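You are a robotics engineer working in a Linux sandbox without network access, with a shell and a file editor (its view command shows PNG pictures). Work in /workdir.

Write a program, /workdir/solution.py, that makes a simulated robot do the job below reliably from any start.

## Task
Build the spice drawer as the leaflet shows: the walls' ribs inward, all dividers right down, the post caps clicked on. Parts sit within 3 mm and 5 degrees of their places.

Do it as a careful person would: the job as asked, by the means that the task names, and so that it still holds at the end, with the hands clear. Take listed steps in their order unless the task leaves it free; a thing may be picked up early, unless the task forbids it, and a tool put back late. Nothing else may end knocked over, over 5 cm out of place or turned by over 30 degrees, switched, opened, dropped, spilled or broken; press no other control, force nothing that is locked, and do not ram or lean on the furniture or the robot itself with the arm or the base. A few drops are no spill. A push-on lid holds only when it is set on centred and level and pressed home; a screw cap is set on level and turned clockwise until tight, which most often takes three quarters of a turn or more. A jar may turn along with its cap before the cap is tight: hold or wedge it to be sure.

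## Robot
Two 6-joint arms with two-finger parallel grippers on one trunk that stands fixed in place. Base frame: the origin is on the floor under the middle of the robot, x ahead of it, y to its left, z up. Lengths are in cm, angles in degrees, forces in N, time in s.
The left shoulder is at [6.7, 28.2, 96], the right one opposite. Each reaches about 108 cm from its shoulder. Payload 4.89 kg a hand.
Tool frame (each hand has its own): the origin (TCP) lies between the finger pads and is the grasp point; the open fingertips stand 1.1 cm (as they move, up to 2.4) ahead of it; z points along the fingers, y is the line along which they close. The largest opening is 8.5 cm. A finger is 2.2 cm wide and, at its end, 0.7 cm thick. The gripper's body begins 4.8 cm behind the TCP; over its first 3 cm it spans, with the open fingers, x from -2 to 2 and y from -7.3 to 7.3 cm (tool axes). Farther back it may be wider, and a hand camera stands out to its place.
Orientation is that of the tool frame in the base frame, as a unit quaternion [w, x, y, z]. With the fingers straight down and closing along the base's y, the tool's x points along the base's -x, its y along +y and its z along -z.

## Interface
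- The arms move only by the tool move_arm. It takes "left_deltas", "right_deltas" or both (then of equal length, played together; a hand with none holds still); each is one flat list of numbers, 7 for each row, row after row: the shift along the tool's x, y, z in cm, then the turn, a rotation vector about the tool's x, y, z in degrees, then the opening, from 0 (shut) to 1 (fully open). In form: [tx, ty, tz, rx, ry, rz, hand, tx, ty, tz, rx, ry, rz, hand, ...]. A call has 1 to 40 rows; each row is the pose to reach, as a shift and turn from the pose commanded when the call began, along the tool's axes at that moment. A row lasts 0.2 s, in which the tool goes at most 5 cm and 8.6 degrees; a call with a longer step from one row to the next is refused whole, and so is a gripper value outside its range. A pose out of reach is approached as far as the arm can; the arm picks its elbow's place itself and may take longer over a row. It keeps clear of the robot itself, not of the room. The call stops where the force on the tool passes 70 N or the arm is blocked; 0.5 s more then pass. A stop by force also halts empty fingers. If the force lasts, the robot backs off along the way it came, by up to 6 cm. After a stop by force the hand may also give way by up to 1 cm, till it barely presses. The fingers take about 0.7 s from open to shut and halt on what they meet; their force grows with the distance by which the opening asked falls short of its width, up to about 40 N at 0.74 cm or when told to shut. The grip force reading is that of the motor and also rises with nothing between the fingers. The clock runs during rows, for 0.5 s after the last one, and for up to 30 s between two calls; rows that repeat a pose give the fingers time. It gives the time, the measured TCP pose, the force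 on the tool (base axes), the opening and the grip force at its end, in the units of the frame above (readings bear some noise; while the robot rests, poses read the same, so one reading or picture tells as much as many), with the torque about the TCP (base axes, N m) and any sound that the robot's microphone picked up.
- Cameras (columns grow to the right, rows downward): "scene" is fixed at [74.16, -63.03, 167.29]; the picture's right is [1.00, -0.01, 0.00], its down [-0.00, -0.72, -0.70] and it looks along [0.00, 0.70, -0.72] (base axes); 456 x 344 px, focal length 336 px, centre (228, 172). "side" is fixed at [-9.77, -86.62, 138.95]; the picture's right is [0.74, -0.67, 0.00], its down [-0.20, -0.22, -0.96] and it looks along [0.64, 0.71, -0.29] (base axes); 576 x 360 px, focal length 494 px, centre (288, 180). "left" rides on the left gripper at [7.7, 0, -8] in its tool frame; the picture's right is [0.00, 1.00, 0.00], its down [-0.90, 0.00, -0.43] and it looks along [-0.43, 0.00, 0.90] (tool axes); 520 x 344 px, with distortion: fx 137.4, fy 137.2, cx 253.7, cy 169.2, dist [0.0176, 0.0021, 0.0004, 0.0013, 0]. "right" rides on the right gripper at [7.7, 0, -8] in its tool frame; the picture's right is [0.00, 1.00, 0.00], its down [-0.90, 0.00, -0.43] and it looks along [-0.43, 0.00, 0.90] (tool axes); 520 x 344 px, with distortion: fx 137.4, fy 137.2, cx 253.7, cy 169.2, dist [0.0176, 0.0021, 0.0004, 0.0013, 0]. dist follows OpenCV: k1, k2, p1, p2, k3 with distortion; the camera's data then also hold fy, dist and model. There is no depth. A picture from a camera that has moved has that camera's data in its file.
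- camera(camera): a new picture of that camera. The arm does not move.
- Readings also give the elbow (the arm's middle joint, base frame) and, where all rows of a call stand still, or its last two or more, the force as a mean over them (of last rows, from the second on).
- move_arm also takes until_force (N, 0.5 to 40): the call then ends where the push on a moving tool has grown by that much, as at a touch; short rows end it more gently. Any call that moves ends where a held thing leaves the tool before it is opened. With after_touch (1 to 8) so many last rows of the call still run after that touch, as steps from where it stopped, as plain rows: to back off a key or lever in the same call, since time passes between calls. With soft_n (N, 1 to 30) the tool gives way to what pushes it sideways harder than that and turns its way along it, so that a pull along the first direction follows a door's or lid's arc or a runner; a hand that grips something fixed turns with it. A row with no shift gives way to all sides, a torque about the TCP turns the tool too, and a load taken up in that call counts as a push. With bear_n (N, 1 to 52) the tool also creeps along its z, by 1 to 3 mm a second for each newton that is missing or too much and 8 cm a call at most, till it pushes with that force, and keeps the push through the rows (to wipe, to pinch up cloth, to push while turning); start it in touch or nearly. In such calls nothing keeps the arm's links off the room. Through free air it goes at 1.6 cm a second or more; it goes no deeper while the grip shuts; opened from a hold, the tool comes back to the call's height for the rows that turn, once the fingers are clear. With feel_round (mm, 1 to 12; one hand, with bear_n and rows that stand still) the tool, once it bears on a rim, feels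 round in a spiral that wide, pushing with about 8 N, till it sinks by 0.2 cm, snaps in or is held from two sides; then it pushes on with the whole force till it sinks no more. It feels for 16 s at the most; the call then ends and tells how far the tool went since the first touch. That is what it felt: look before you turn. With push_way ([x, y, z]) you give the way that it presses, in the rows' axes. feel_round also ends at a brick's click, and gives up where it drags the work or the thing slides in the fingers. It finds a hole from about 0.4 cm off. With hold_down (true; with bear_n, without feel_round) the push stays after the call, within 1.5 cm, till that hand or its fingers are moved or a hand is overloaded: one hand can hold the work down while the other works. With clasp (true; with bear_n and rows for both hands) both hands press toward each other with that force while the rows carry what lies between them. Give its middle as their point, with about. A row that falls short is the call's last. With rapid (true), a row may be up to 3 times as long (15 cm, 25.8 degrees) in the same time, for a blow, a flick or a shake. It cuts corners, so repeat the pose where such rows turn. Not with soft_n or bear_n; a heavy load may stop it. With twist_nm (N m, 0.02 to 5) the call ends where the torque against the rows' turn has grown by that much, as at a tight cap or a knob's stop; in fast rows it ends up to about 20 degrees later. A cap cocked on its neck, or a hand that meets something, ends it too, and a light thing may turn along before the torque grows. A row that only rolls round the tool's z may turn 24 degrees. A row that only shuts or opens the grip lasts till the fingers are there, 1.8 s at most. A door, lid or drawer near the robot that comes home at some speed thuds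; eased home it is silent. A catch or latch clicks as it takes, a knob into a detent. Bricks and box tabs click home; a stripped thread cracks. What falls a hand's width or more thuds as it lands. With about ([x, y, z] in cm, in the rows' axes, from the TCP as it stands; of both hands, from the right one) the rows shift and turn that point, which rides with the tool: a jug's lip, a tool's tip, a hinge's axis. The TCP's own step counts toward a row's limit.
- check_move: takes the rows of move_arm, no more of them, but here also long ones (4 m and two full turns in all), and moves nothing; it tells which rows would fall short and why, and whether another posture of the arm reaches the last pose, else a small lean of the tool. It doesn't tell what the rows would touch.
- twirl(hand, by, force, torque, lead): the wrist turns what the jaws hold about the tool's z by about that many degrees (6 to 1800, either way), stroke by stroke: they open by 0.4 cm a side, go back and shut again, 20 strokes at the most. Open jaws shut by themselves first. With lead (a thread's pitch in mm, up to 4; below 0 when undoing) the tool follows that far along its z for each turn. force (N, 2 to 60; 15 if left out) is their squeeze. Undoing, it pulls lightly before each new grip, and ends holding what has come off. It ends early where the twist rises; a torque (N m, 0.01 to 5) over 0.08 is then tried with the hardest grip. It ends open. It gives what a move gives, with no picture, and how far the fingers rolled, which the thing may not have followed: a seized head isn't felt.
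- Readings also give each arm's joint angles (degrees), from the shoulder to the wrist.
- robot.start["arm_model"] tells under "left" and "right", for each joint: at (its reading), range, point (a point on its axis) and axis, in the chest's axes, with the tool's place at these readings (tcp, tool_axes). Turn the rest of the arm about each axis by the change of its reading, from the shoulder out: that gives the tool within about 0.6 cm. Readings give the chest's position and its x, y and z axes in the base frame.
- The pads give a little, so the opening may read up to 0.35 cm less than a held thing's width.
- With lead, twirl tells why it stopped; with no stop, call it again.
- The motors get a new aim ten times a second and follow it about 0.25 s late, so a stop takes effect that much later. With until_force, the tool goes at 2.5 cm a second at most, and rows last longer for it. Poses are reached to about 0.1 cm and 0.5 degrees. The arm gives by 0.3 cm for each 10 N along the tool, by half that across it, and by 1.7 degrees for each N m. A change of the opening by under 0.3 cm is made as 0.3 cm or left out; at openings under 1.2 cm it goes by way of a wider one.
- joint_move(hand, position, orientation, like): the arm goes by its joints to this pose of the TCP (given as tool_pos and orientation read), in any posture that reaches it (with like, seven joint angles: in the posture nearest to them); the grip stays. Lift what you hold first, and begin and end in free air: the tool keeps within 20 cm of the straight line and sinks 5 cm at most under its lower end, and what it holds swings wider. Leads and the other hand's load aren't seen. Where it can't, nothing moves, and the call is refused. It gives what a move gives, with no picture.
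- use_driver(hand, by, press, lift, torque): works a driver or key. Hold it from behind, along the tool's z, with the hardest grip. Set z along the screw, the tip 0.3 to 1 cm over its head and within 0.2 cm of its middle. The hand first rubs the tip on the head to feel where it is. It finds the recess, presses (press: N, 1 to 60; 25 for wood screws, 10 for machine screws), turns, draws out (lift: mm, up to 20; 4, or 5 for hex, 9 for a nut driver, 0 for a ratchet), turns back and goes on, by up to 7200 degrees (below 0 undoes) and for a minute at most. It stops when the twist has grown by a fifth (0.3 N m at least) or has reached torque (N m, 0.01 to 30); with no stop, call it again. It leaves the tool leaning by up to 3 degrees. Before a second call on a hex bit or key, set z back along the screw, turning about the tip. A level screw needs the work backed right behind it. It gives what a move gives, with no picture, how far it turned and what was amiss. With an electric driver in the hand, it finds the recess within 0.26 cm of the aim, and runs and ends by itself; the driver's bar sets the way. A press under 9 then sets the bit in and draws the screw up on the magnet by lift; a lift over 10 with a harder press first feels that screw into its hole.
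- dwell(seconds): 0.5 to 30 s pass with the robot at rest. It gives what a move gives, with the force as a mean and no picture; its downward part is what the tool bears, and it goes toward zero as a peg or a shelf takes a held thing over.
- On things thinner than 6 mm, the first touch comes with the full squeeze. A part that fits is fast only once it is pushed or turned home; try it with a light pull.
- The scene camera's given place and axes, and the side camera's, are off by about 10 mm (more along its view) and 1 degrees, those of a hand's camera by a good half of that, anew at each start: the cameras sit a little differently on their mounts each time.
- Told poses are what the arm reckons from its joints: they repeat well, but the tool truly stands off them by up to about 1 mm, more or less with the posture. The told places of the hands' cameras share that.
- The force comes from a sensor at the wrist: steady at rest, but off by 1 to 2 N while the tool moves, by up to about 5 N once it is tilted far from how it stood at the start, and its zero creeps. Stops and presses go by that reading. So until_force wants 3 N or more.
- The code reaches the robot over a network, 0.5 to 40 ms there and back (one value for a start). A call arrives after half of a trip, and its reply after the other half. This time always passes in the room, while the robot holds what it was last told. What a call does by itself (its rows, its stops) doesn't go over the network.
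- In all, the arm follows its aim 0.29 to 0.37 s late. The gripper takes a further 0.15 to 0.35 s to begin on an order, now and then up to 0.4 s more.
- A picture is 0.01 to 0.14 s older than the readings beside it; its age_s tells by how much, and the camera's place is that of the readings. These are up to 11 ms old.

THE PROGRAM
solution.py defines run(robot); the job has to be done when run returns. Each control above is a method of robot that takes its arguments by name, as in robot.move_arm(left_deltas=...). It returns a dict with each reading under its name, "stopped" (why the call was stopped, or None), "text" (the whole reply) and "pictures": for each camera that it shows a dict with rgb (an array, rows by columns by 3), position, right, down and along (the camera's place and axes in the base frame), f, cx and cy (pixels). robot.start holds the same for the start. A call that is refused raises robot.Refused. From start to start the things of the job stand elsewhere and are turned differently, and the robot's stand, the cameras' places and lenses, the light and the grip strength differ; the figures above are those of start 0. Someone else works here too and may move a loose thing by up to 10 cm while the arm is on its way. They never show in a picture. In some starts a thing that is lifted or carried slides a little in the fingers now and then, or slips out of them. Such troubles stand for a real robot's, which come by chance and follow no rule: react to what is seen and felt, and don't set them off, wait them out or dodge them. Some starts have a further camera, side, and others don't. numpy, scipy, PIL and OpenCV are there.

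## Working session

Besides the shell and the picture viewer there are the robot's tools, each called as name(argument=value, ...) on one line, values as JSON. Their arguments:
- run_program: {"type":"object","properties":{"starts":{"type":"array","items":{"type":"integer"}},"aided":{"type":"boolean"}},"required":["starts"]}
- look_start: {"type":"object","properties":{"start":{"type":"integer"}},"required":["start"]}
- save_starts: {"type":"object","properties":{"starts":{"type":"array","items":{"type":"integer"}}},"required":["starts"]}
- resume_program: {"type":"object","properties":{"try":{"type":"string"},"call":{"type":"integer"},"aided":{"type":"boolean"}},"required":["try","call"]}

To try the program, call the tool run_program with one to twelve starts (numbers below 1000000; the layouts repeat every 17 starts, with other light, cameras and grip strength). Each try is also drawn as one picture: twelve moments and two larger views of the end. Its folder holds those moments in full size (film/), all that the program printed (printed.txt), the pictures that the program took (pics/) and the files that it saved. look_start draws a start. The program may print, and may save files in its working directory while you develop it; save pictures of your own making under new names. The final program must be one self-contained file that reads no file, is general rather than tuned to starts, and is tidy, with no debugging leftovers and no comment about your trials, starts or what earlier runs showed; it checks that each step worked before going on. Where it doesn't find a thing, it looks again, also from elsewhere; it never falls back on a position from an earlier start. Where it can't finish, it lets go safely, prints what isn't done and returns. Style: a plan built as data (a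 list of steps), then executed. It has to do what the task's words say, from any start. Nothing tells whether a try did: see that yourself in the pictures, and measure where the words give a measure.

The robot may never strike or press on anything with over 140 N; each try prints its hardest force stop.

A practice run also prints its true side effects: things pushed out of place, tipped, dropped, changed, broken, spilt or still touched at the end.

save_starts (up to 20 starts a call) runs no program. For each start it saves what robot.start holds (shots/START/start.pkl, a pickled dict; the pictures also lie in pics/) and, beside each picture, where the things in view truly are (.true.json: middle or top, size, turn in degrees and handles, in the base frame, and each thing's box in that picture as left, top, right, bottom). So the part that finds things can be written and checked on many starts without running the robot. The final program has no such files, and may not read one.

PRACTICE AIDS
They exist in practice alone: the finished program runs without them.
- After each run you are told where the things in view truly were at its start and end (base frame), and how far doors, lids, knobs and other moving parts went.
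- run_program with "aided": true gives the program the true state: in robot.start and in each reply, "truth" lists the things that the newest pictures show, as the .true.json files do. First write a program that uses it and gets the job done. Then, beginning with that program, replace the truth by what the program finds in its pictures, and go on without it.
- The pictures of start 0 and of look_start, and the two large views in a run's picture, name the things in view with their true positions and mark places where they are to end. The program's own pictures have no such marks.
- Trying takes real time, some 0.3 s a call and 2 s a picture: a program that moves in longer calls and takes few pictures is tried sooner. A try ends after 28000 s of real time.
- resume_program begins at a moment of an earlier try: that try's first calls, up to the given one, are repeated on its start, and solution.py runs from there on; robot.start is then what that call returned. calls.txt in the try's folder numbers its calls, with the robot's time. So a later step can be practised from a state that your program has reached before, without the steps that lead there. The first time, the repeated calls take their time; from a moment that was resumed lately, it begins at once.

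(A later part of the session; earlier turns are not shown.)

```bash
cd /workdir; cat src/60_looking.py src/65_grasping.py
```

```text
# ----------------------------------------------------------------------------------- looking
# How far a pose may be off, along and about the thing's own axes.

FLAT_DOUBT = (0.4, 0.4, 0.02, 0.02, 0.02, 1)
HELD_DOUBT = (0.4, 0.1, 0.4, 0.7, 3, 0.7)
HOME_DOUBT = (0.2, 0.1, 0.4, 1, 1.5, 1)
MOUNT_DOUBT = (0.7,) * 6
SWAY_DOUBT = (0.08, 0.08, 0.05, 0.08, 0.08, 0.08)
SEEN = 0.3
BARS = (0.46, 0.44, 0.44, 0.4, 0.36, 0.33, SEEN)
BASE_ATTITUDES = shift(z=WORKTOP + 1.6) @ turn(z=np.arange(-30, 31, 5))

# Tool places of the survey on either side of the base: x, y, turn and forward tilt.
STATIONS = [(-8, 10, 0, 0), (-8, 26, 0, 0), (-8, 42, 0, 0), (2, 41, 0, 5), (2, 27, 0, 5),
            (8, 32, 0, 25), (4, 7, 0, 25), (-7, 7, 70, 0), (-7, 18, 150, 0), (-9, 35, 150, 0)]


def stands(part):
    """Whether a part stands straight on the worktop, on the base or in a rack."""
    return abs(part.pose[2, 2]) > 0.98 and lowest(part.boxes) < WORKTOP + 1.9


def loose_doubt(part):
    if part.kind is POST:
        return 0.5, 0.5, 0.5, 6, 6, 10
    if part.kind is CAP:
        return (0.5, 0.5, 0.002, 0.01, 0.01, 0.01) if stands(part) else (0.5, 0.5, 0.5, 8, 8, 0.01)
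    return (0.8, 0.4, 0.15, 4, 0.5, 1) if stands(part) else (0.8, 0.5, 0.5, 5, 2, 2)


def flips(part):
    """The ways round that a part may be; one that stands is not upside down."""
    return part.kind.flips[::1 + stands(part)]


def slides(kind):
    """Shifts of a part along itself, at which many of its edges would still fit."""
    return shift(x=1.46 * np.r_[-4:0, 1:5] if kind.plate else [-0.6, 0.6])


def attitudes(kind, fallen):
    """The ways a part may stand or lie, in families that are sought one by one."""
    def resting(levels, yaws, tips):
        poses = chain(turn(z=yaws), tips, shift(z=-kind.height / 2))
        poses = shift(z=WORKTOP - lowest(poses[:, None] @ kind.solids)) @ poses
        return chain(shift(z=levels), poses)

    if kind is CAP and not fallen:
        return [resting([0, 1.6], 0, np.eye(4))]
    if kind is CAP:
        return [resting([2.5, 8.9], 0, np.eye(4)),
                resting([0, 1.6], np.arange(0, 180, 15), turn(y=90)),
                resting([0, 1.6], np.arange(0, 360, 20), turn(y=[35, 60]))]
    if kind is POST and fallen:
        return [resting([2.5, 5.6, 7.6], np.arange(0, 180, 9), turn(y=90)),
                resting([0, 1.6, 4.5], np.arange(0, 360, 12), turn(y=[45, 60, 75]))]
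    if kind is POST:
        rolls = turn(z=[0, 22, 45, 67])
        return [resting([0, 0.4, 1.6], np.arange(0, 90, 15), np.eye(4)),
                resting([0], np.arange(0, 360, 12), chain(turn(y=28), rolls)),
                resting([0, 0.7], np.arange(0, 360, 10), turn(y=[70, 80])),
                resting([0, 0.8, 1.6], np.arange(0, 180, 9), turn(y=90))]
    if not fallen:
        return [resting([0.6], np.arange(-2.1, 2.2, 0.7), np.eye(4))]
    return [resting([0, 1.6], np.arange(0, 180, 2), np.eye(4)),
            resting([0, 1.6], np.arange(0, 180, 2), turn(x=90))]


def nearest(views, part, count=8):
    """The views that see the part's middle from closest by."""
    views = [view for view in views if view.shows(part.middle[None], 0 * UP, view.arms)[0]] or views
    return sorted(views, key=lambda view: length(spot(view.pose) - part.middle))[:count]


class Scene(Cell):
    """Finds the parts and keeps track of them."""

    def __init__(self, robot):
        super().__init__(robot)
        self.built, self.sought = [], None

    def shoot(self, arm):
        picture = self.robot.camera(camera=arm.name)["pictures"][arm.name]
        arm.view = View(picture, arm, np.concatenate([one.boxes() for one in self.arms]))
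        return arm.view

    def tour(self, arm, poses):
        """Takes a picture from each of the tool poses that the arm can get to."""
        views = []
        for pose in poses:
            if self.room(arm, pose[None], alone=True)[0] > 1:
                self.travel(arm, pose)
                views.append(self.shoot(arm))
        return views

    def survey(self, stray=0):
        views = []
        for arm in self.arms:
            x, y, yaw, tilt = (STATIONS + stray * self.random.uniform(
                (-4, -4, -25, 0), (2, 4, 25, 15), (len(STATIONS), 4))).T
            stations = shift(x, y * arm.side, 15) @ turn(z=-yaw * arm.side) @ turn(y=-tilt) @ DOWN
            arm.grip(WIDEST)
            views += self.tour(arm, self.layout @ stations)
            self.park(arm)
        return views

    def find_base(self):
        for y in (36, 22):
            views = [view for arm in self.arms for view in
                     self.tour(arm, [shift(54, y * arm.side, WORKTOP + 26) @ turn(y=-25) @ DOWN])]
            field = EdgeField(views, (40, -60), (120, 60), pitch=0.5, blur=2.5)
            poses = field.candidates(BASE, BASE_ATTITUDES, count=5, spacing=3)
            marks = []
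            for pose in poses:
                base = Thing(BASE, pose)
                for view in views:
                    view.mount = Thing(None, np.eye(4))
                refine({base: (2, 2, 0.01, 0.01, 0.01, 3), **{v.mount: MOUNT_DOUBT for v in views}},
                       views, NOTHING, (6, 4, 3, 2, 1.5))
                marks.append((quality(base, views, NOTHING), base))
            mark, base = max(marks, key=lambda pair: pair[0])
            if mark > 0.42:
                return base
        raise Trouble("the base is not to be seen")

    def calibrate(self, views):
        """Finds how each camera sits on its hand, and brings both arms' readings to agree."""
        seen = []
        for arm in self.arms:
            own = [view for view in views if view.mount is arm.mount]
            fits = []
            for reaches in ((16, 12, 10, 8, 6, 4), (10, 8, 6, 6, 4, 4), (6, 5, 4)):
                base, arm.mount.pose = Thing(BASE, self.base.pose), np.eye(4)
                refine({base: (2, 2, 0.04, 0.01, 0.01, 3), arm.mount: MOUNT_DOUBT}, own, NOTHING,
                       (*reaches, 3, 2, 1.5, 1.5))
                fits.append((quality(base, own, NOTHING), base.pose, arm.mount.pose))
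            mark, pose, arm.mount.pose = max(fits, key=lambda fit: fit[0])
            if mark < 0.45:
                raise Trouble(f"the {arm.name} camera does not show the base well")
            seen.append(pose)
        self.base.pose = seen[0] @ from_twist(to_twist(between(*seen)) / 2)
        for arm, pose in zip(self.arms, seen):
            change = self.base.pose @ np.linalg.inv(pose)
            arm.bias, arm.aim = change @ arm.bias, change @ arm.aim
            for view in views:
                if view.mount is arm.mount:
                    view.told = change @ view.told

    def get_bearings(self):
        """Finds the base, calibrates the cameras on it and finds all the parts."""
        base = self.find_base()
        self.base, self.layout = base, base.pose
        self.fixed = self.layout @ np.array([box((-22, 25), 200, (-2, 8.5)), *FURNITURE])
        views = self.survey()
        self.calibrate(views)
        self.layout = base.pose
        self.fixed = self.layout @ np.concatenate([FURNITURE, STANDS])
        self.parts = []
        self.take_stock(views)
        if self.missing():
            self.take_stock(self.survey(stray=1))

    def shape(self, without=None):
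        """The base with what is built on it."""
        shape = BASE
        for kind, number in self.built:
            if (kind, number) != without:
                shape = shape.joined(kind, HOMES[kind][number])
        return shape

    def find_frame(self, views):
        """Fits the base to new views, and seeks it farther off if it has been moved."""
        others, middle = self.solids([self.base]), spot(self.base.pose)[:2]
        fits = [Thing(self.base.kind, self.base.pose)]
        marks = [settle(fits[0], FLAT_DOUBT, views, others, 3)]
        if marks[0] < SEEN:
            field = EdgeField(views, middle - 14, middle + 14, pitch=0.5, blur=2.5)
            for pose in field.candidates(self.base.kind, BASE_ATTITUDES, count=4, spacing=2):
                fits.append(Thing(self.base.kind, pose))
                marks.append(settle(fits[-1], np.multiply(FLAT_DOUBT, 2), views, self.fixed, 3))
        if max(marks) < 0.8 * SEEN:
            raise Lost("the base is not to be seen")
        self.base.pose = fits[np.argmax(marks)].pose

    def missing(self):
        kinds = [kind for kind, homes in HOMES.items() for _ in homes]
        for kind in [part.kind for part in self.parts] + [kind for kind, _ in self.built]:
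            kinds.remove(kind)
        return kinds

    def take_stock(self, views):
        """Checks the known parts in the views of a survey and seeks the missing ones."""
        for part in list(self.parts):
            near, others = nearest(views, part), self.solids([part])
            if reconsider(part, loose_doubt(part), near, others, 2, slides(part.kind)) < SEEN:
                self.parts.remove(part)
        middle = spot(self.layout)[:2]
        for kinds in (WALLS + DIVIDERS, [CAP], [POST]):
            if set(kinds) & set(self.missing()):
                known = self.solids()[len(self.fixed):]
                self.detect(EdgeField(views, middle - (26, 58), middle + (24, 52), known=known),
                            kinds)

    def guesses(self, field, kinds, fallen):
        """Families of likely poses for the missing ones of these kinds, each best first."""
        kinds = [kind for kind in kinds if kind in self.missing()]
        families = [(kind, field.candidates(kind, poses, 400))
                    for kind in kinds for poses in attitudes(kind, fallen)]
        if fallen and kinds and kinds[0].plate:
            lines = field.lines(120)
            points = spot(chain(lines, shift(x=np.linspace(-4, 4, 5))))
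            new = lines[inside(points, swollen(self.solids(), 0.3)).reshape(-1, 5).sum(1) < 3]
            families += [(kind, field.plates(kind, new[k:32:2])) for kind in kinds for k in (0, 1)]
        return [(kind, poses[right_colour(kind, poses, field.views)]) for kind, poses in families]

    def possible(self, kind, poses):
        """At which of the poses there is room for a missing part of this kind."""
        known = np.concatenate([self.layout @ FURNITURE, self.base.boxes,
                                *(part.boxes for part in self.parts)])
        cores = poses[:, None] @ kind.solids[0] @ box(0.85 if kind.plate else 1, 1, 1)
        return ((clearance(cores, known) > min(-0.5, -0.35 * kind.width))
                & (spot(between(self.layout, cores))[:, 0, 0] < 22.3) & (kind in self.missing()))

    def rank(self, part, views, bar):
        """How much speaks for a guess; nothing if too few of its edges are confirmed and new."""
        others = self.solids()
        mark = novelty(part, views, others)
        if mark < bar:
            return 0
        return (mark + agreement(part, part.kind.edges, views, others)) * part.kind.length ** 0.5

    def detect(self, field, kinds):
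        """Takes on the best fitting guesses for missing parts, one by one. While none fits well
        enough, the search grows wider and the bar lower."""
        families, pool, misses = self.guesses(field, kinds, False), [], 0
        while misses < len(BARS) and any(kind in self.missing() for kind in kinds):
            for k, (kind, poses) in enumerate(families):
                poses = poses[self.possible(kind, poses)]
                families[k] = kind, poses[4:]
                for pose in poses[:4]:
                    part = Thing(kind, pose)
                    settle(part, loose_doubt(part), nearest(field.views, part, 6), self.solids(),
                           1, flips(part))
                    pool.append(part)
            pool = [part for part in pool if self.possible(part.kind, part.pose[None])[0]]
            ranks = [self.rank(part, nearest(field.views, part), BARS[misses]) for part in pool]
            if any(ranks):
                part = pool.pop(np.argmax(ranks))
                near, others = nearest(field.views, part), self.solids()
                if misses > 1:
                    reconsider(part, loose_doubt(part), near, others, 1, slides(part.kind))
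                settle(part, loose_doubt(part), near, others, 6, flips(part))
                self.parts.append(part)
            else:
                misses += 1
                if misses == 2:
                    families += self.guesses(field, kinds, True)

    def insight(self, view, thing, solids):
        """What a view would tell about a thing's pose, as an information matrix."""
        edges = thing.kind.edges[::len(thing.kind.edges) // 120 + 1]
        points, directions = placed(edges, thing.pose)
        seen = view.shows(points, directions, solids)
        rates = view.slant(points[seen], directions[seen])[3]
        levers = leverage(thing.pose, points[seen],
                          rates * np.minimum(1, 10 / (length(rates)[:, None] + 1e-9)))
        return levers.T @ levers

    def look(self, arm, things, count, views=(), avoid=()):
        """Takes pictures of the things from places that tell most about the first of them."""
        views, solids = list(views), self.solids()
        known = [sum((self.insight(view, thing, solids) for view in views),
                     np.diag([4.0, 4, 4, 0.1, 0.1, 0.1])) for thing in things]
        poses = self.vantages(arm, things[0], avoid)
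        gains = []
        for pose, boxes in zip(poses, arm.sweep(poses, arm.opening)):
            view = copy.copy(arm.view)
            view.told, view.arms = pose @ CAMERA, np.concatenate([boxes, self.other(arm).boxes()])
            gains.append([self.insight(view, thing, solids) for thing in things])
        count += len(views)
        for _ in range(min(count + 2, len(poses))):
            if len(views) == count:
                break
            worth = np.linalg.slogdet(np.array(known) + gains)[1] @ (1, 0.3)[:len(things)]
            angles = arm.posture(poses)[0] - arm.posture(arm.aim)[0]
            best = np.argmax(worth - 0.8 * length(angles))
            try:
                self.travel(arm, poses[best], counts=(0, 30))
                views.append(self.shoot(arm))
                known = np.array(known) + gains[best]
            except NoWay:
                pass
            poses, gains = np.delete(poses, best, 0), np.delete(gains, best, 0)
        if not views:
            raise NoWay(f"the {arm.name} camera cannot get a view of a {things[0].kind.name}")
        return views

    def vantages(self, arm, thing, avoid):
        """Free tool poses from which the hand's camera has the thing before it."""
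        heading, tilt, yaw, across, above, distance = self.random.uniform(
            (-130, 0, -160, -0.7, -0.6, 0), (130, 60, 160, 0.7, 0.05, 1), (1500, 6)).T
        distance = 12 + 0.15 * thing.kind.length + 25 * distance ** 2
        poses = turn(z=heading) @ turn(y=-tilt) @ turn(z=yaw - heading) @ DOWN
        sight = shift(*(unit(vector(across, above, 1)) * distance[:, None]).T)
        poses = shift(*(thing.middle - spot(poses @ CAMERA @ sight)).T) @ poses
        poses = poses[arm.posture(poses)[1]]
        poses = poses[self.room(arm, poses, alone=True) > 2]
        if len(avoid):
            poses = poses[clearance(arm.sweep(poses, arm.opening), avoid, 5) > 4.5]
        return poses[:90]
# ---------------------------------------------------------------------------------- grasping

APPROACH = 5.5

# Poses of the shut hand over a point that it presses on, with the lowest edge of its tips there.
TAMPS = chain(turn(z=np.arange(0, 360, 30)),
              [turn(y=tilt) @ shift(x=-np.sign(tilt)) for tilt in range(-45, 46, 15)],
              DOWN @ shift(z=-fingertip(0)))


def headroom(kind, pose, solids):
    """How far a part has to rise from a pose to be clear of the solids."""
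    rises = np.arange(2.5, 10.1, 0.5)
    clear = clearance(shift(z=rises)[:, None] @ pose @ kind.solids, solids) > 0.95
    return rises[np.argmax(clear)]


def awkwardness(arm, tools, opening, solids, rise):
    """For each tool pose, how hard it is to come in along the fingers and to rise from there."""
    ways = [*(tools @ shift(z=-back) for back in np.linspace(0, APPROACH, 4)),
            *(shift(z=up) @ tools for up in np.linspace(rise, 0, 3, endpoint=False))]
    angles, reached = arm.posture(np.array(ways))
    cost = np.where(reached.all(0), 8 * np.maximum(0.65 - angles[..., 2].min(0), 0), np.inf)
    margins = np.r_[[0.5] * 4, [0] * 8, [0.3] * 4][:, None, None]
    for way in ways:
        left = np.isfinite(cost)
        if left.any():
            room = clearance(swollen(arm.sweep(way[left], opening), margins), solids, 0.5)
            cost[left] += np.where(room > 0.1, 0.2 / np.maximum(room, 0.1) - 0.4, np.inf)
    return cost


def pinches(x, z, tilt, width, push=0):
    """Tool poses that bring the fingertips, shut on a width along y, to points of the xz plane."""
    return shift(x, 0, z) @ turn(y=tilt) @ DOWN @ shift(z=push - fingertip(width))


class Grasps:
    """Tool poses, in a part's axes, that grip it by one width, and what speaks against each."""

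    def __init__(self, kind, width, sides, tools, flaws):
        self.kind, self.width, self.opening = kind, width, width + 1
        self.tools = chain(sides, tools)
        self.flaws = np.resize(flaws, len(self.tools))

    def costs(self, arm, pose, solids):
        """For each grasp, its cost with the part at a pose and the best spin of the part."""
        spins = self.kind.spins
        costs = awkwardness(arm, chain(pose, spins, self.tools), self.opening,
                            np.concatenate([solids, pose @ self.kind.solids]),
                            headroom(self.kind, pose, solids)).reshape(len(spins), -1)
        return costs.min(0), spins[costs.argmin(0)]


def building_grasps(kind):
    """The grasps by which a part can be built in."""
    if kind is POST:
        z, push, tilt = grid((5.8, 4.9, 4, 3, 2, 1.2, 0.4), (1, 0.3, -0.45), range(-120, 121, 15))
        x, flaws = 0, abs(tilt) / 60 + (1 - push) ** 2 + abs(z - 4.5) / 4
    elif kind is CAP:
        tilt, lift = grid(range(-48, 49, 6), (0.3, 0.55))
        x, push = -np.sin(np.radians(tilt)), 0
        z, flaws = lift + 1.1 * abs(x), abs(tilt) / 30 + 6 * (lift - 0.3)
    else:
        x, depth, tilt = grid(np.arange(-3, 4) * 2.91, (2.9, 1.8), range(-48, 49, 8))
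        z, push = kind.height - depth, 0
        flaws = abs(tilt) / 30 + (x / 5.8) ** 2 + 2.9 - depth
    return Grasps(kind, kind.width, kind.flips[::2], pinches(x, z, tilt, kind.width, push), flaws)


def rescue_grasps(kind):
    """Further sets of grasps, by which a fallen part is taken up for the other hand."""
    usual = GRASPS[kind]
    upturned = Grasps(kind, kind.width, kind.flips[1], usual.tools, usual.flaws)
    if kind is POST:
        return [usual, upturned]
    if kind is CAP:
        tilt = np.r_[-120:-59:15, 60:121:15]
        by_rim = Grasps(kind, kind.width, np.eye(4), pinches(0, 0.6, tilt, kind.width, 0.4), 1)
        return [usual, upturned, by_rim]
    x, tilt = grid(np.arange(-5, 6) * 2.1, range(-45, 46, 15))
    flaws = abs(tilt) / 20 + (x / 6) ** 2
    by_brim = Grasps(kind, kind.width, chain(kind.flips[:2], turn(z=[0, 180])),
                     pinches(x, kind.height - 1.2, tilt, kind.width), flaws + 2)
    sides = chain(shift(z=kind.height / 2), turn(x=[90, -90]), turn(z=[0, 180]))
    z = 0.13 - kind.width / 2 + 1.1 * abs(np.sin(np.radians(tilt)))
    rolls = np.array([0, -14, 14])
    rolled = turn(x=rolls) @ shift(z=-0.9 * kind.height / 2 * abs(np.sin(np.radians(rolls))))
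    by_edges = Grasps(kind, kind.height, sides, chain(rolled, pinches(x, z, tilt, kind.height)),
                      np.add.outer(abs(rolls) / 4, flaws).ravel())
    return [usual, upturned, by_brim, by_edges]


GRASPS = {kind: building_grasps(kind) for kind in HOMES}
RESCUES = {kind: rescue_grasps(kind) for kind in HOMES}
```

```bash
cd /workdir; cat src/70_handling.py
```

```text
# ---------------------------------------------------------------------------------- handling
# A place is a pose in the base's axes.

AWKWARD = 6
PARTED = 11

# How a part may have slid between the fingers, in tool axes.
SLIPS = np.concatenate([shift(z=1) @ turn(y=[-16, -12, -8, -4, 4, 8, 12, 16]) @ shift(z=-1),
                        shift(x=[-1, 1, 0, 0, 0], z=[0, 0, -1, 1, 2])])


class Handler(Scene):
    """Takes parts up and sets them down."""

    def costs(self, part, pose, grasps=None, without=()):
        """For each arm and grasp, the cost of taking the part from a pose or setting it there."""
        grasps, solids = grasps or GRASPS[part.kind], self.solids([part, *without])
        return np.array([grasps.costs(arm, pose, solids)[0] for arm in self.arms])

    def rests(self, part, count=40):
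        """Free places on or beside the base where a part can be left for a while."""
        kind = part.kind
        x, y, yaw = grid(np.arange(-15, 7, 3), np.arange(-42, 43, 6), np.arange(0, 360, 45))
        level = np.where((abs(x) < 10) & (abs(y) < 13), 0, -1.6)
        stance = shift(z=1.4) @ turn(y=90) @ shift(z=-3.5) if kind is POST else np.eye(4)
        places = shift(x, y, level) @ turn(z=yaw) @ stance
        places = places[(yaw < 360 / len(kind.spins)) | (kind is POST)]
        boxes = (shift(z=1.2) @ self.base.pose @ places)[:, None] @ kind.solids
        inland = spot(between(self.layout, boxes))[:, 0, 0] > -15.5
        places = places[inland & (clearance(boxes, self.solids([part])) > 1.15)]
        order = np.argsort(length(spot(places)) + self.random.uniform(0, 12, len(places)))
        return places[order[:count]]

    def scheme(self, part, place):
        """The arm, set of grasps and grasp that take a part up for a place, and the rest that
        it needs on the way for a new grip, if any. Where no hand can take it, the nearer arm
        comes with no grasps."""
        grasps = GRASPS[part.kind]
        taking = self.costs(part, part.pose) + grasps.flaws
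        setting = self.costs(part, self.base.pose @ place)
        options = [(taking + setting, grasps, None)]
        if options[0][0].min() > AWKWARD and np.isfinite(taking.min()):
            for rest in self.rests(part):
                resting = self.costs(part, self.base.pose @ rest)
                onward = (resting + grasps.flaws + setting).min() + 2
                options.append((taking + resting + onward, grasps, rest))
        if all(np.isinf(costs.min()) for costs, *_ in options):
            onward = np.minimum(setting.min(1, keepdims=True), AWKWARD)[::-1]
            options = [(self.costs(part, part.pose, grasps) + grasps.flaws + onward, grasps, None)
                       for grasps in RESCUES[part.kind]]
        costs, grasps, rest = min(options, key=lambda option: option[0].min())
        if np.isinf(costs.min()):
            return self.arms[int(part.middle[1] < 0)], None, None, None
        arm, grasp = np.unravel_index(costs.argmin(), costs.shape)
        return self.arms[arm], grasps, grasp, rest

    def graspable(self, part, pose, without=()):
        return any(np.isfinite(self.costs(part, pose, grasps, without).min())
                   for grasps in RESCUES[part.kind])

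    def escapes(self, part):
        """The level ways, short ones first, that lead a part to where it can be gripped."""
        solids = self.solids([part])
        heading, distance = grid(range(0, 360, 30), (3, 5, 8, 12, 16))
        for way in spot(turn(z=heading) @ shift(x=distance)):
            poses = shift(*np.linspace(0, way, 9).T) @ shift(z=0.3) @ part.pose
            room = clearance(poses[:, None] @ part.kind.solids, solids)
            x, y, _ = spot(between(self.layout, shift(*(part.middle + way))))
            if (room.min() > min(room[0], 0) - 0.15 and x > -15 and y < 42
                    and self.graspable(part, shift(*(0.8 * way)) @ part.pose)):
                yield way

    def drag(self, part):
        """Bears on a wedged part with a shut hand and draws it to where it can be gripped.
        Returns False if there is no way to do so."""
        solids, body = self.solids([part]), part.boxes[0]
        upmost = np.argmax(abs(unit(body[:3, :3].T)[:, 2]))
        crown = spot(body) + body[:3, upmost] * np.sign(body[2, upmost])
        tools = shift(*crown) @ shift(z=0.3) @ TAMPS
        for way in self.escapes(part):
            stages = shift(*np.linspace(0, way, 5).T)
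            costs = np.array([sum(awkwardness(arm, stage @ tools, 0, solids, 3) for stage in stages)
                              for arm in self.arms]) + 20 * (1 + tools[:, 2, 2])
            if np.isfinite(costs.min()):
                break
        else:
            return False
        arm, best = np.unravel_index(costs.argmin(), costs.shape)
        arm, tool = self.arms[arm], tools[best]
        arm.grip(0)
        self.travel(arm, tool @ shift(z=-4))
        self.make_way(arm, stages @ tool)
        arm.feel(tool @ shift(z=1.2), 4)
        if not arm.reply["stopped"]:
            raise Lost(f"a {part.kind.name} is not where it was")
        arm.wipe(way, 12)
        self.back_out(arm, 3)
        settle(part, loose_doubt(part), self.look(arm, [part], 3), solids, 2,
               between(part.pose, stages @ part.pose))
        return True

    def move_aside(self, part):
        """Takes a loose part to a rest."""
        rests = self.rests(part)
        if not len(rests):
            raise Trouble(f"there is no room to set a {part.kind.name} down")
        rest = min(rests, key=lambda rest: self.costs(part, self.base.pose @ rest).min())
        self.leave(self.fetch(part, rest), rest)

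    def unwedge(self, part):
        """Makes room for the fingers at a part, by moving it or a loose neighbour."""
        if self.drag(part):
            return
        gaps = {other: clearance(part.boxes[None], other.boxes)[0] for other in self.parts}
        near = [other for other in sorted(gaps, key=gaps.get) if other is not part
                and gaps[other] < 2.4 and self.graspable(other, other.pose)]
        for hindering in [[other] for other in near] + [near]:
            if hindering and self.graspable(part, part.pose, hindering):
                return self.move_aside(hindering[0])
        raise Lost(f"no hand can take a {part.kind.name} from where it lies")

    def locate(self, part, views):
        """Fits a loose part to new views of it."""
        others = self.solids([part])
        mark = settle(part, loose_doubt(part), views, others, 3)
        confirmed, shown = evidence(part, part.kind.outline, views[-1:], others)
        if mark < SEEN or confirmed < 0.2 * shown - 3:
            raise Lost(f"a {part.kind.name} is not where it was")
        part.pose = shift(z=max(WORKTOP - lowest(part.boxes), 0)) @ part.pose

    def inspect(self, arm, part, count=2, avoid=()):
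        """Looks closely at a loose part to find its pose and which way up it is."""
        views = self.look(arm, [part], count, avoid=avoid)
        if part.kind is not CAP and not stands(part):
            settle(part, loose_doubt(part), views, self.solids([part]), 2, part.kind.flips)
        self.locate(part, views)
        if part.kind is CAP and upturned(part, views, self.solids([part])):
            part.pose = part.pose @ CAP.flips[1]
        return views

    def clasp(self, arm, tool, width):
        """Moves in along the fingers and shuts them on something of that width."""
        arm.glide(arm.line(tool @ shift(z=-3), 0.4))
        if arm.feel(tool, 6, 0.15) > 0.35:
            raise Lost(f"the {arm.name} hand met something on its way in")
        opening = arm.opening
        arm.grip(0)
        if not max(width - 0.5, 0.3) < arm.gap < width + 0.3:
            arm.grip(opening)
            raise Lost(f"the {arm.name} hand missed its grip")

    def seize(self, arm, part, grasps, tool, views):
        """Grips a part with the tool at a pose in the part's axes."""
        arm.grip(grasps.opening)
        back = PARTED if self.other(arm).held else APPROACH
        self.travel(arm, part.pose @ tool @ shift(z=-back))
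        self.locate(part, [*views, self.shoot(arm)])
        self.clasp(arm, part.pose @ tool, grasps.width)
        arm.held, arm.hold = part, np.linalg.inv(tool)

    def take(self, arm, part, grasps, grasp, views):
        solids = self.solids([part])
        spin = grasps.costs(arm, part.pose, solids)[1][grasp]
        self.seize(arm, part, grasps, spin @ grasps.tools[grasp], views)
        if arm.feel(shift(z=headroom(part.kind, part.pose, solids)) @ arm.aim, 20, 0.2) > 0.5:
            raise Trouble(f"a {part.kind.name} is stuck")

    def meeting(self, giver, place):
        """A tool pose at which the other hand can take the held part over for a place, and that
        hand's pose in the part's axes."""
        part, taker = giver.held, self.other(giver)
        grasps, giving = GRASPS[part.kind], np.linalg.inv(giver.hold)
        tools, way = chain(part.kind.spins, grasps.tools), shift(z=np.linspace(0, -PARTED, 4))
        setting = grasps.costs(taker, self.base.pose @ place, self.solids([part]))[0]
        room = clearance(tools[:, None] @ chain(way, hand_boxes(grasps.opening)),
                         chain(giving, way, hand_boxes(giver.gap)))
        costs = np.resize(np.minimum(setting, 2 * AWKWARD) + grasps.flaws, len(tools))
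        costs += np.where(room > 0.2, 2 / np.maximum(room, 0.2), np.inf)

        middles = self.random.uniform((-13, -10, 12), (-3, 10, 24), (6000, 3))
        turns = Rotation.random(len(middles), 0).as_rotvec(degrees=True)
        poses = self.layout @ from_twist(np.c_[middles, turns]) @ shift(z=-part.kind.height / 2)
        poses = poses[np.isfinite(giver.strain(poses[:, None] @ giving @ way).max(1))]
        for tool in tools[np.argsort(costs)[:min(60, np.isfinite(costs).sum())]]:
            out, into = poses[:, None] @ giving @ way, poses[:, None] @ tool @ way
            strain = (giver.strain(out) + taker.strain(into)).max(1) + 0.05 * poses[:, 2, 3]
            for k in np.argsort(strain)[:min(30, np.isfinite(strain).sum())]:
                apart = clearance(taker.sweep(into[k], WIDEST)[:, :4],
                                  np.concatenate(giver.sweep(out[k], WIDEST)), 5)
                rooms = self.room(giver, out[k], alone=True), self.room(taker, into[k], alone=True)
                if np.min(rooms) > 2 and apart.min() > 4:
                    return out[k, 0], tool
        raise NoWay(f"the hands cannot meet to pass a {part.kind.name}")

    def hand_over(self, giver, place):
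        """Passes the held part to the other hand, in a grip for the place. Returns that arm."""
        part, taker = giver.held, self.other(giver)
        for _ in range(3):
            pose, tool = self.meeting(giver, place)
            self.park(taker)
            self.travel(giver, pose)
            views = self.inspect(taker, part, 3, giver.boxes())
            before, giver.hold = giver.hold, between(giver.pose, part.pose)
            if length(to_twist(between(before, giver.hold))[3:]) < 15:
                self.seize(taker, part, GRASPS[part.kind], tool, views)
                self.let_go(giver, PARTED)
                self.park(giver)
                return taker
        raise Trouble(f"it is not clear which way up a {part.kind.name} is")

    def fetch(self, part, place):
        """Takes a part up with a grip that suits the place. Returns the arm."""
        for _ in range(6):
            self.sought = part
            views = self.inspect(self.scheme(part, place)[0], part)
            arm, grasps, grasp, rest = self.scheme(part, place)
            if not grasps:
                self.unwedge(part)
                continue
            self.take(arm, part, grasps, grasp, views)
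            if rest is not None:
                self.leave(arm, rest)
                continue
            if grasps is not GRASPS[part.kind] or np.isinf(self.aim_at(arm, place)[1]):
                arm = self.hand_over(arm, place)
            if np.isfinite(self.aim_at(arm, place)[1]):
                return arm
            self.put_aside(arm)
        raise Trouble(f"no good grip on a {part.kind.name} was found")

    def aim_at(self, arm, place):
        """The place as the held part is best turned for it, that turn's cost and the headroom."""
        part = arm.held
        places, solids = place @ part.kind.spins, self.solids([part])
        rise = headroom(part.kind, self.base.pose @ place, solids)
        costs = awkwardness(arm, self.tool_at(arm, places), GRASPS[part.kind].opening, solids, rise)
        return places[costs.argmin()], costs.min(), rise

    def tool_at(self, arm, place):
        return self.base.pose @ place @ np.linalg.inv(arm.hold)

    def hover(self, arm, place):
        """Holds the part over a place and measures it against the base with both cameras.
        Returns the place as the part is turned for it, and the height."""
        part = arm.held
        for _ in range(3):
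            place, cost, rise = self.aim_at(arm, place)
            if np.isinf(cost):
                raise Trouble(f"the grip on a {part.kind.name} does not suit its place")
            tools = shift(z=[rise, rise / 2, 0]) @ self.tool_at(arm, place)
            way = self.sweep(arm, np.array([*tools, tools[-1] @ shift(z=-APPROACH)]))
            self.travel(arm, tools[0])
            views = self.look(self.other(arm), [part, self.base], 2, [self.shoot(arm)],
                              np.concatenate(way))
            slips = between(arm.hold, SLIPS @ arm.hold)
            if self.measure(part, HELD_DOUBT, views, slips) < SEEN / 2:
                raise Lost(f"a {part.kind.name} is not where it was gripped")
            arm.hold = between(arm.pose, part.pose)
            miss = to_twist(between(tools[-1], self.tool_at(arm, place)))
            if length(miss[:3]) < 1 and length(miss[3:]) < 4:
                return place, rise
        raise Trouble(f"a {part.kind.name} does not hold still in the fingers")

    def measure(self, part, doubt, views, moves):
        """Fits a part and the base together, so that their offset comes out precisely. Returns
        the quality of the part's fit."""
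        self.find_frame(views)
        reconsider(part, doubt, views, self.solids([part]), 5, moves)
        doubts = {part: doubt, self.base: FLAT_DOUBT}
        for view in views[1:]:
            view.mount = Thing(None, view.mount.pose)
            doubts[view.mount] = SWAY_DOUBT
        refine(doubts, views, self.solids([part, self.base]), (2, 1.5, 1.5))
        return quality(part, views, self.solids([part]))

    def let_go(self, arm, back=APPROACH):
        arm.held = None
        arm.grip(min(arm.gap + 1, WIDEST))
        arm.feel(arm.aim @ shift(z=-back), 10, 0.3)

    def leave(self, arm, rest):
        """Sets the held part down at a rest."""
        rest = self.hover(arm, rest)[0]
        tool = self.tool_at(arm, rest)
        arm.glide(arm.line(shift(z=1.5) @ tool, 0.3))
        if arm.feel(shift(z=-0.3) @ tool, 4) > 0.8:
            raise Trouble("something is in the way of a part being set down")
        arm.held.pose = self.base.pose @ rest
        self.let_go(arm)

    def put_aside(self, arm):
        """Gets rid of the held part: at a rest, or else straight down till it touches."""
        rests = self.rests(arm.held)
        costs = np.array([self.aim_at(arm, rest)[1] for rest in rests])
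        for rest in rests[np.argsort(costs)[:2]]:
            try:
                return self.leave(arm, rest)
            except Trouble:
                if not arm.held:
                    raise
        arm.feel(shift(z=WORKTOP - lowest(arm.held.boxes)) @ arm.aim, 4, 0.2)
        return self.let_go(arm)

    def free_hands(self):
        for arm in self.arms:
            if not arm.held and arm.opening < arm.gap - 0.3:
                arm.grip(min(arm.gap + 1.5, WIDEST))
            if arm.held or arm.aim[2, 3] < WORKTOP + 18:
                self.back_out(arm)
        for arm in self.arms:
            if arm.held:
                self.put_aside(arm)
        for arm in sorted(self.arms, key=lambda arm: -arm.aim[2, 3]):
            self.park(arm)
```

```bash
cd /workdir; cat src/75_building.py src/80_plan.py; cat build.sh
```

```text
# ---------------------------------------------------------------------------------- building

# How far a home may truly lie from where it is seen: along the part, across it, and askew,
# which is across at its +x end and the opposite way at its -x end.
OFFSETS = np.vstack([(0, 0, 0), np.random.default_rng(0).normal(0, (0.14, 0.08, 0.05), (500, 3))])

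# The heights at which the ends of a plate have just passed the tops of the posts, walls and
# ribs, and those at which a caught end would show at the latest.
ENTERED = (6.5, 4.5)
STAGES = (6.5, 5.5, 4.5, 3.5)

# How a part may stand proud of its home.
RAISED = np.concatenate([shift(z=[0.8, 1.6, 2.5]), shift(z=0.8) @ turn(y=[-4, 4])])


def chances(end):
    """For each offset tried and each true one, the chance that an end of a part goes in;
    end 0 stands for both."""
    if end == 0:
        return chances(1) * chances(-1)
    along, across, askew = np.moveaxis(OFFSETS[:, None] - OFFSETS, -1, 0)
    return expit((0.12 - end * along) / 0.03) * expit((0.09 - abs(across + end * askew)) / 0.02)


class Builder(Handler):
    """Puts the drawer together."""

    def __init__(self, robot):
        super().__init__(robot)
        self.due = []

    def assign(self, kind, numbers):
        """The loose part and the home that are easiest to pair, with a view to the others.
        Parts that lie on the base or on top of something go first."""
        parts = [part for part in self.parts if part.kind is kind]
        if not parts:
            raise Lost(f"a {kind.name} is missing")
        taking = np.array([self.costs(part, part.pose) for part in parts]) + GRASPS[kind].flaws
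        setting = np.array([self.costs(parts[0], self.base.pose @ HOMES[kind][number])
                            for number in numbers])
        costs = np.minimum((taking[:, None] + setting).min((2, 3)),
                           np.minimum(taking.min((1, 2)), 20)[:, None] + 2 * AWKWARD)
        costs[[self.in_the_way(part) for part in parts]] -= 100
        i, j = min(zip(*linear_sum_assignment(costs)), key=costs.__getitem__)
        return parts[i], numbers[j]

    def in_the_way(self, part):
        below = shift(z=-np.arange(0.6, 10))[:, None] @ part.boxes
        others = [other.boxes for other in (self.base, *self.parts) if other is not part]
        return clearance(below, np.concatenate(others)).min() < -0.3

    def lower(self, arm, tool, height):
        """Lowers the held part from a height over a tool pose. Returns None once it is down,
        else the height at which it was blocked and the end that caught, if that is felt."""
        arm.glide(arm.line(shift(z=height) @ tool, 0.1))
        free = arm.pitch
        for stage in [stage for stage in STAGES if stage < height and arm.held.kind.plate]:
            left = arm.feel(shift(z=stage) @ tool, 8)
            if arm.reply["stopped"]:
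                return stage + left, 0
            if abs(arm.pitch - free) > 0.35:
                return stage + 0.5 if stage in ENTERED else np.inf, np.sign(free - arm.pitch)
        left = arm.feel(shift(z=-0.3) @ tool, 8) - 0.3
        return (left, 0) if left > 0.35 else None

    def insert(self, arm, home):
        """Lowers the held part into its home; where it is blocked, tries the likeliest offsets."""
        kind = arm.held.kind
        for _ in range(3):
            place, rise = self.hover(arm, home)
            height, offset, belief = rise - 0.5, 0, np.ones(len(OFFSETS))
            for _ in range(8):
                along, across, askew = OFFSETS[offset]
                jog = shift(along, across) @ turn(z=np.degrees(2 * askew / max(kind.length, 6)))
                tool = self.tool_at(arm, place @ jog)
                block = self.lower(arm, tool, height)
                if block is None:
                    return place
                height, end = block[0] + 0.5, block[1]
                if height > rise:
                    break
                arm.feel(shift(z=height) @ tool, 15)
                belief *= 1 - chances(end)[offset]
                offset = np.argmax(chances(0) @ belief)
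            arm.feel(shift(z=rise) @ tool, 15)
        raise Trouble(f"a {kind.name} does not go in")

    def tamp(self, part, home):
        """Presses on the top of a part with shut fingers, and checks that it is right down."""
        kind = part.kind
        for x in (-0.25 * kind.length, 0.25 * kind.length) if kind.plate else (0,):
            crown = shift(x, 0, kind.top)
            tools, solids = shift(z=0.6) @ part.pose @ crown @ TAMPS, self.solids()
            costs = np.array([awkwardness(arm, tools, 0, solids, 3) + 6 * (1 + tools[:, 2, 2])
                              for arm in self.arms])
            if np.isinf(costs.min()):
                raise Trouble(f"no hand can press on a {kind.name}")
            arm, best = np.unravel_index(costs.argmin(), costs.shape)
            arm, level = self.arms[arm], (self.base.pose @ home @ crown @ TAMPS[best])[2, 3]
            arm.grip(0)
            self.travel(arm, shift(z=3) @ tools[best])
            arm.feel(shift(z=level - tools[best][2, 3] - 0.5) @ tools[best], 4)
            height = arm.press(55 if kind is CAP else 20)[2, 3] - level
            arm.glide(arm.line(shift(z=3) @ tools[best], 0.3))
            if not -0.5 < height < 0.25:
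                raise Trouble(f"a {kind.name} does not go right down")

    def astray(self, part, place):
        """How far a part's edges are from their place at the most, sideways and upward."""
        points = part.kind.edges[:, :3]
        offsets = carry(part.pose, points) - carry(self.base.pose @ place, points)
        return length(offsets[:, :2]).max(), offsets[:, 2].max()

    def confirm(self, arm, part, place):
        """Looks whether a part that was let go is in its place, and presses it down if need be."""
        other = self.other(arm)
        views = self.look(other, [part, self.base], 1, [self.shoot(arm), self.shoot(other)])
        mark = self.measure(part, HOME_DOUBT, views, RAISED)
        aside, above = self.astray(part, place)
        if mark < SEEN / 2 or aside > 0.8:
            raise Lost(f"a {part.kind.name} is not in its place")
        if above > 0.25 or part.kind is CAP:
            self.tamp(part, place)

    def install(self, kind, numbers):
        """Builds in a part of this kind at each of these homes."""
        self.due += [(kind, number) for number in numbers if (kind, number) not in self.due]
        self.catch_up()

    def catch_up(self):
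        """Fills the homes that are due and empty, the earliest first."""
        while todo := [home for home in self.due if home not in self.built]:
            kind = todo[0][0]
            part, number = self.assign(kind, [n for other, n in todo if other is kind])
            self.clear_home(part, HOMES[kind][number])
            arm = self.fetch(part, HOMES[kind][number])
            clicks = arm.clicks
            place = self.insert(arm, HOMES[kind][number])
            arm.press(35 if kind is CAP else 8)
            self.let_go(arm)
            part.pose, self.sought = self.base.pose @ place, None
            if kind is not CAP or arm.clicks == clicks:
                self.confirm(arm, part, place)
            self.parts.remove(part)
            self.built.append((kind, number))
            self.base.kind = self.shape()

    def clear_home(self, part, home):
        """Moves other loose parts out of the home that this one is to go to."""
        way = shift(z=np.arange(0.5, 9, 2))[:, None] @ self.base.pose @ home @ part.kind.solids
        for other in list(self.parts):
            if other is not part and clearance(way, other.boxes).min() < 0.3:
                self.move_aside(other)

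    def stage_caps(self):
        """Puts the caps that lie behind or before the base onto it."""
        for cap in [part for part in self.parts if part.kind is CAP]:
            x, y, _ = spot(between(self.base.pose, cap.pose))
            if abs(x) > 14 and abs(y) < 21:
                spots = shift(x=-5, y=np.sign(y) * np.array([5, -5, 0]))
                boxes = (shift(z=3) @ self.base.pose @ spots)[:, None] @ swollen(CAP.solids, 1)
                rest = spots[np.argmax(clearance(boxes, self.solids([self.base]), 3))]
                self.leave(self.fetch(cap, rest), rest)

    def slide(self, distance):
        """Moves the frame by its near wall till it is that much nearer than it was laid out."""
        goal = self.layout @ shift(x=-min(distance, max(self.layout[0, 3] - 71.5, 0)))
        grasps, wall = GRASPS[LONG_WALL], HOMES[LONG_WALL][0]
        costs = np.array([sum(grasps.costs(arm, pose @ wall, self.solids([self.base]))[0]
                              for pose in (self.base.pose, goal)) for arm in self.arms])
        costs += 5 * grasps.flaws
        arm, grasp = np.unravel_index(costs.argmin(), costs.shape)
        arm, handle = self.arms[arm], wall @ grasps.tools[grasp]
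        arm.grip(grasps.opening)
        self.travel(arm, self.base.pose @ handle @ shift(z=-APPROACH))
        self.find_frame([self.shoot(arm)])
        self.make_way(arm, (goal @ handle)[None])
        self.clasp(arm, self.base.pose @ handle, LONG_WALL.width)
        arm.feel(goal @ handle, 25, 0.1)
        motion = arm.pose @ np.linalg.inv(self.base.pose @ handle)
        for part in self.parts:
            if inside(spot(shift(z=-1) @ part.pose)[None], self.base.boxes[:1])[0]:
                part.pose = motion @ part.pose
        self.base.pose = self.base.pose @ from_twist(
            to_twist(between(self.base.pose, motion @ self.base.pose)) * (1, 1, 0, 0, 0, 1))
        self.let_go(arm)
        self.find_frame([self.shoot(arm)])
        if length(spot(self.base.pose) - spot(goal)) > 0.8:
            raise Trouble("the frame did not follow the hand")

    def review(self, views):
        """Checks the built parts in the views of a survey. One that is out of place counts as
        loose again. Returns the homes in which no part is seen."""
        unseen = []
        for kind, number in list(self.built):
            home = HOMES[kind][number]
            part = Thing(kind, self.base.pose @ home)
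            self.base.kind = self.shape(without=(kind, number))
            mark = reconsider(part, HOME_DOUBT, nearest(views, part), self.solids(), 2, RAISED)
            aside, above = self.astray(part, home)
            if mark < 0.6 * SEEN:
                unseen.append((kind, number))
            elif aside > 0.5 or above > 0.35:
                self.parts.append(part)
            else:
                continue
            self.built.remove((kind, number))
        self.base.kind = self.shape()
        return unseen

    def look_round(self, stray):
        """Surveys the work place and brings what is known of every part up to date. A part that
        sits loosely in its home is pressed down."""
        views = self.survey(stray)
        self.find_frame(nearest(views, self.base))
        unseen = self.review(views)
        self.take_stock(views)
        for kind, number in [home for home in self.due if home not in self.built]:
            places = HOMES[kind][number] @ kind.spins
            sitting = [(part, place) for part in self.parts if part.kind is kind for place in places
                       if np.less(self.astray(part, place), (0.5, 1.2)).all()]
            if sitting:
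                self.tamp(*sitting[0])
                self.parts.remove(sitting[0][0])
            if sitting or ((kind, number) in unseen and kind in self.missing()):
                self.built.append((kind, number))
                self.base.kind = self.shape()

    def check(self):
        """Looks the whole drawer over and mends what is amiss."""
        for stray in (0, 1, 1):
            self.free_hands()
            self.look_round(stray)
            if len(self.built) == len(self.due):
                return
            self.catch_up()
        raise Trouble("the parts do not stay in their places")

    def recover(self, stray):
        """Frees the hands and looks round afresh."""
        if self.sought in self.parts and not any(arm.held for arm in self.arms):
            self.parts.remove(self.sought)
        self.free_hands()
        if self.parts or self.built:
            self.look_round(stray)

    def attempt(self, action, *details, tries=10):
        """Carries out a step of the plan; after trouble, recovers and goes on with it."""
        for number in range(tries):
            try:
                if number:
                    self.recover(stray=number > 1)
                return action(self, *details)
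            except Trouble:
                if number == tries - 1:
                    raise
# -------------------------------------------------------------------------------------- plan

PLAN = [
    ("find the base and the parts", Builder.get_bearings),
    ("fetch the caps from behind the base", Builder.stage_caps),
    ("set in the four posts", Builder.install, POST, [0, 1, 2, 3]),
    ("slide in the near long wall", Builder.install, LONG_WALL, [0]),
    ("draw the frame within reach", Builder.slide, 10),
    ("slide in the far long wall", Builder.install, LONG_WALL, [1]),
    ("slide in the short walls", Builder.install, SHORT_WALL, [0, 1]),
    ("push the frame back", Builder.slide, 3.5),
    ("click on the four caps", Builder.install, CAP, [0, 1, 2, 3]),
    ("slide in the long dividers", Builder.install, LONG_DIVIDER, [0, 1, 2]),
    ("slide in the cross dividers", Builder.install, CROSS_DIVIDER, [0, 1, 2, 3]),
    ("look the drawer over", Builder.check),
]


def run(robot):
    builder = Builder(robot)
    for number, (_, action, *details) in enumerate(PLAN):
        try:
            builder.attempt(action, *details)
        except Trouble as trouble:
            print(f"Stopped, as {trouble}. Not done:", "; ".join(step[0] for step in PLAN[number:]))
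            break
    try:
        builder.free_hands()
    except Trouble as trouble:
        print(f"The hands are not clear, as {trouble}.")
#!/bin/bash
# build.sh [dev files...]
cd /workdir; python - "$@" <<'P'
import sys,glob
fs=sorted(glob.glob('src/*.py'))+sys.argv[1:]
open('solution.py','w').write('\n\n\n'.join(open(f).read().strip('\n') for f in fs)+'\n')
P
python -m py_compile solution.py; wc -l solution.py
```

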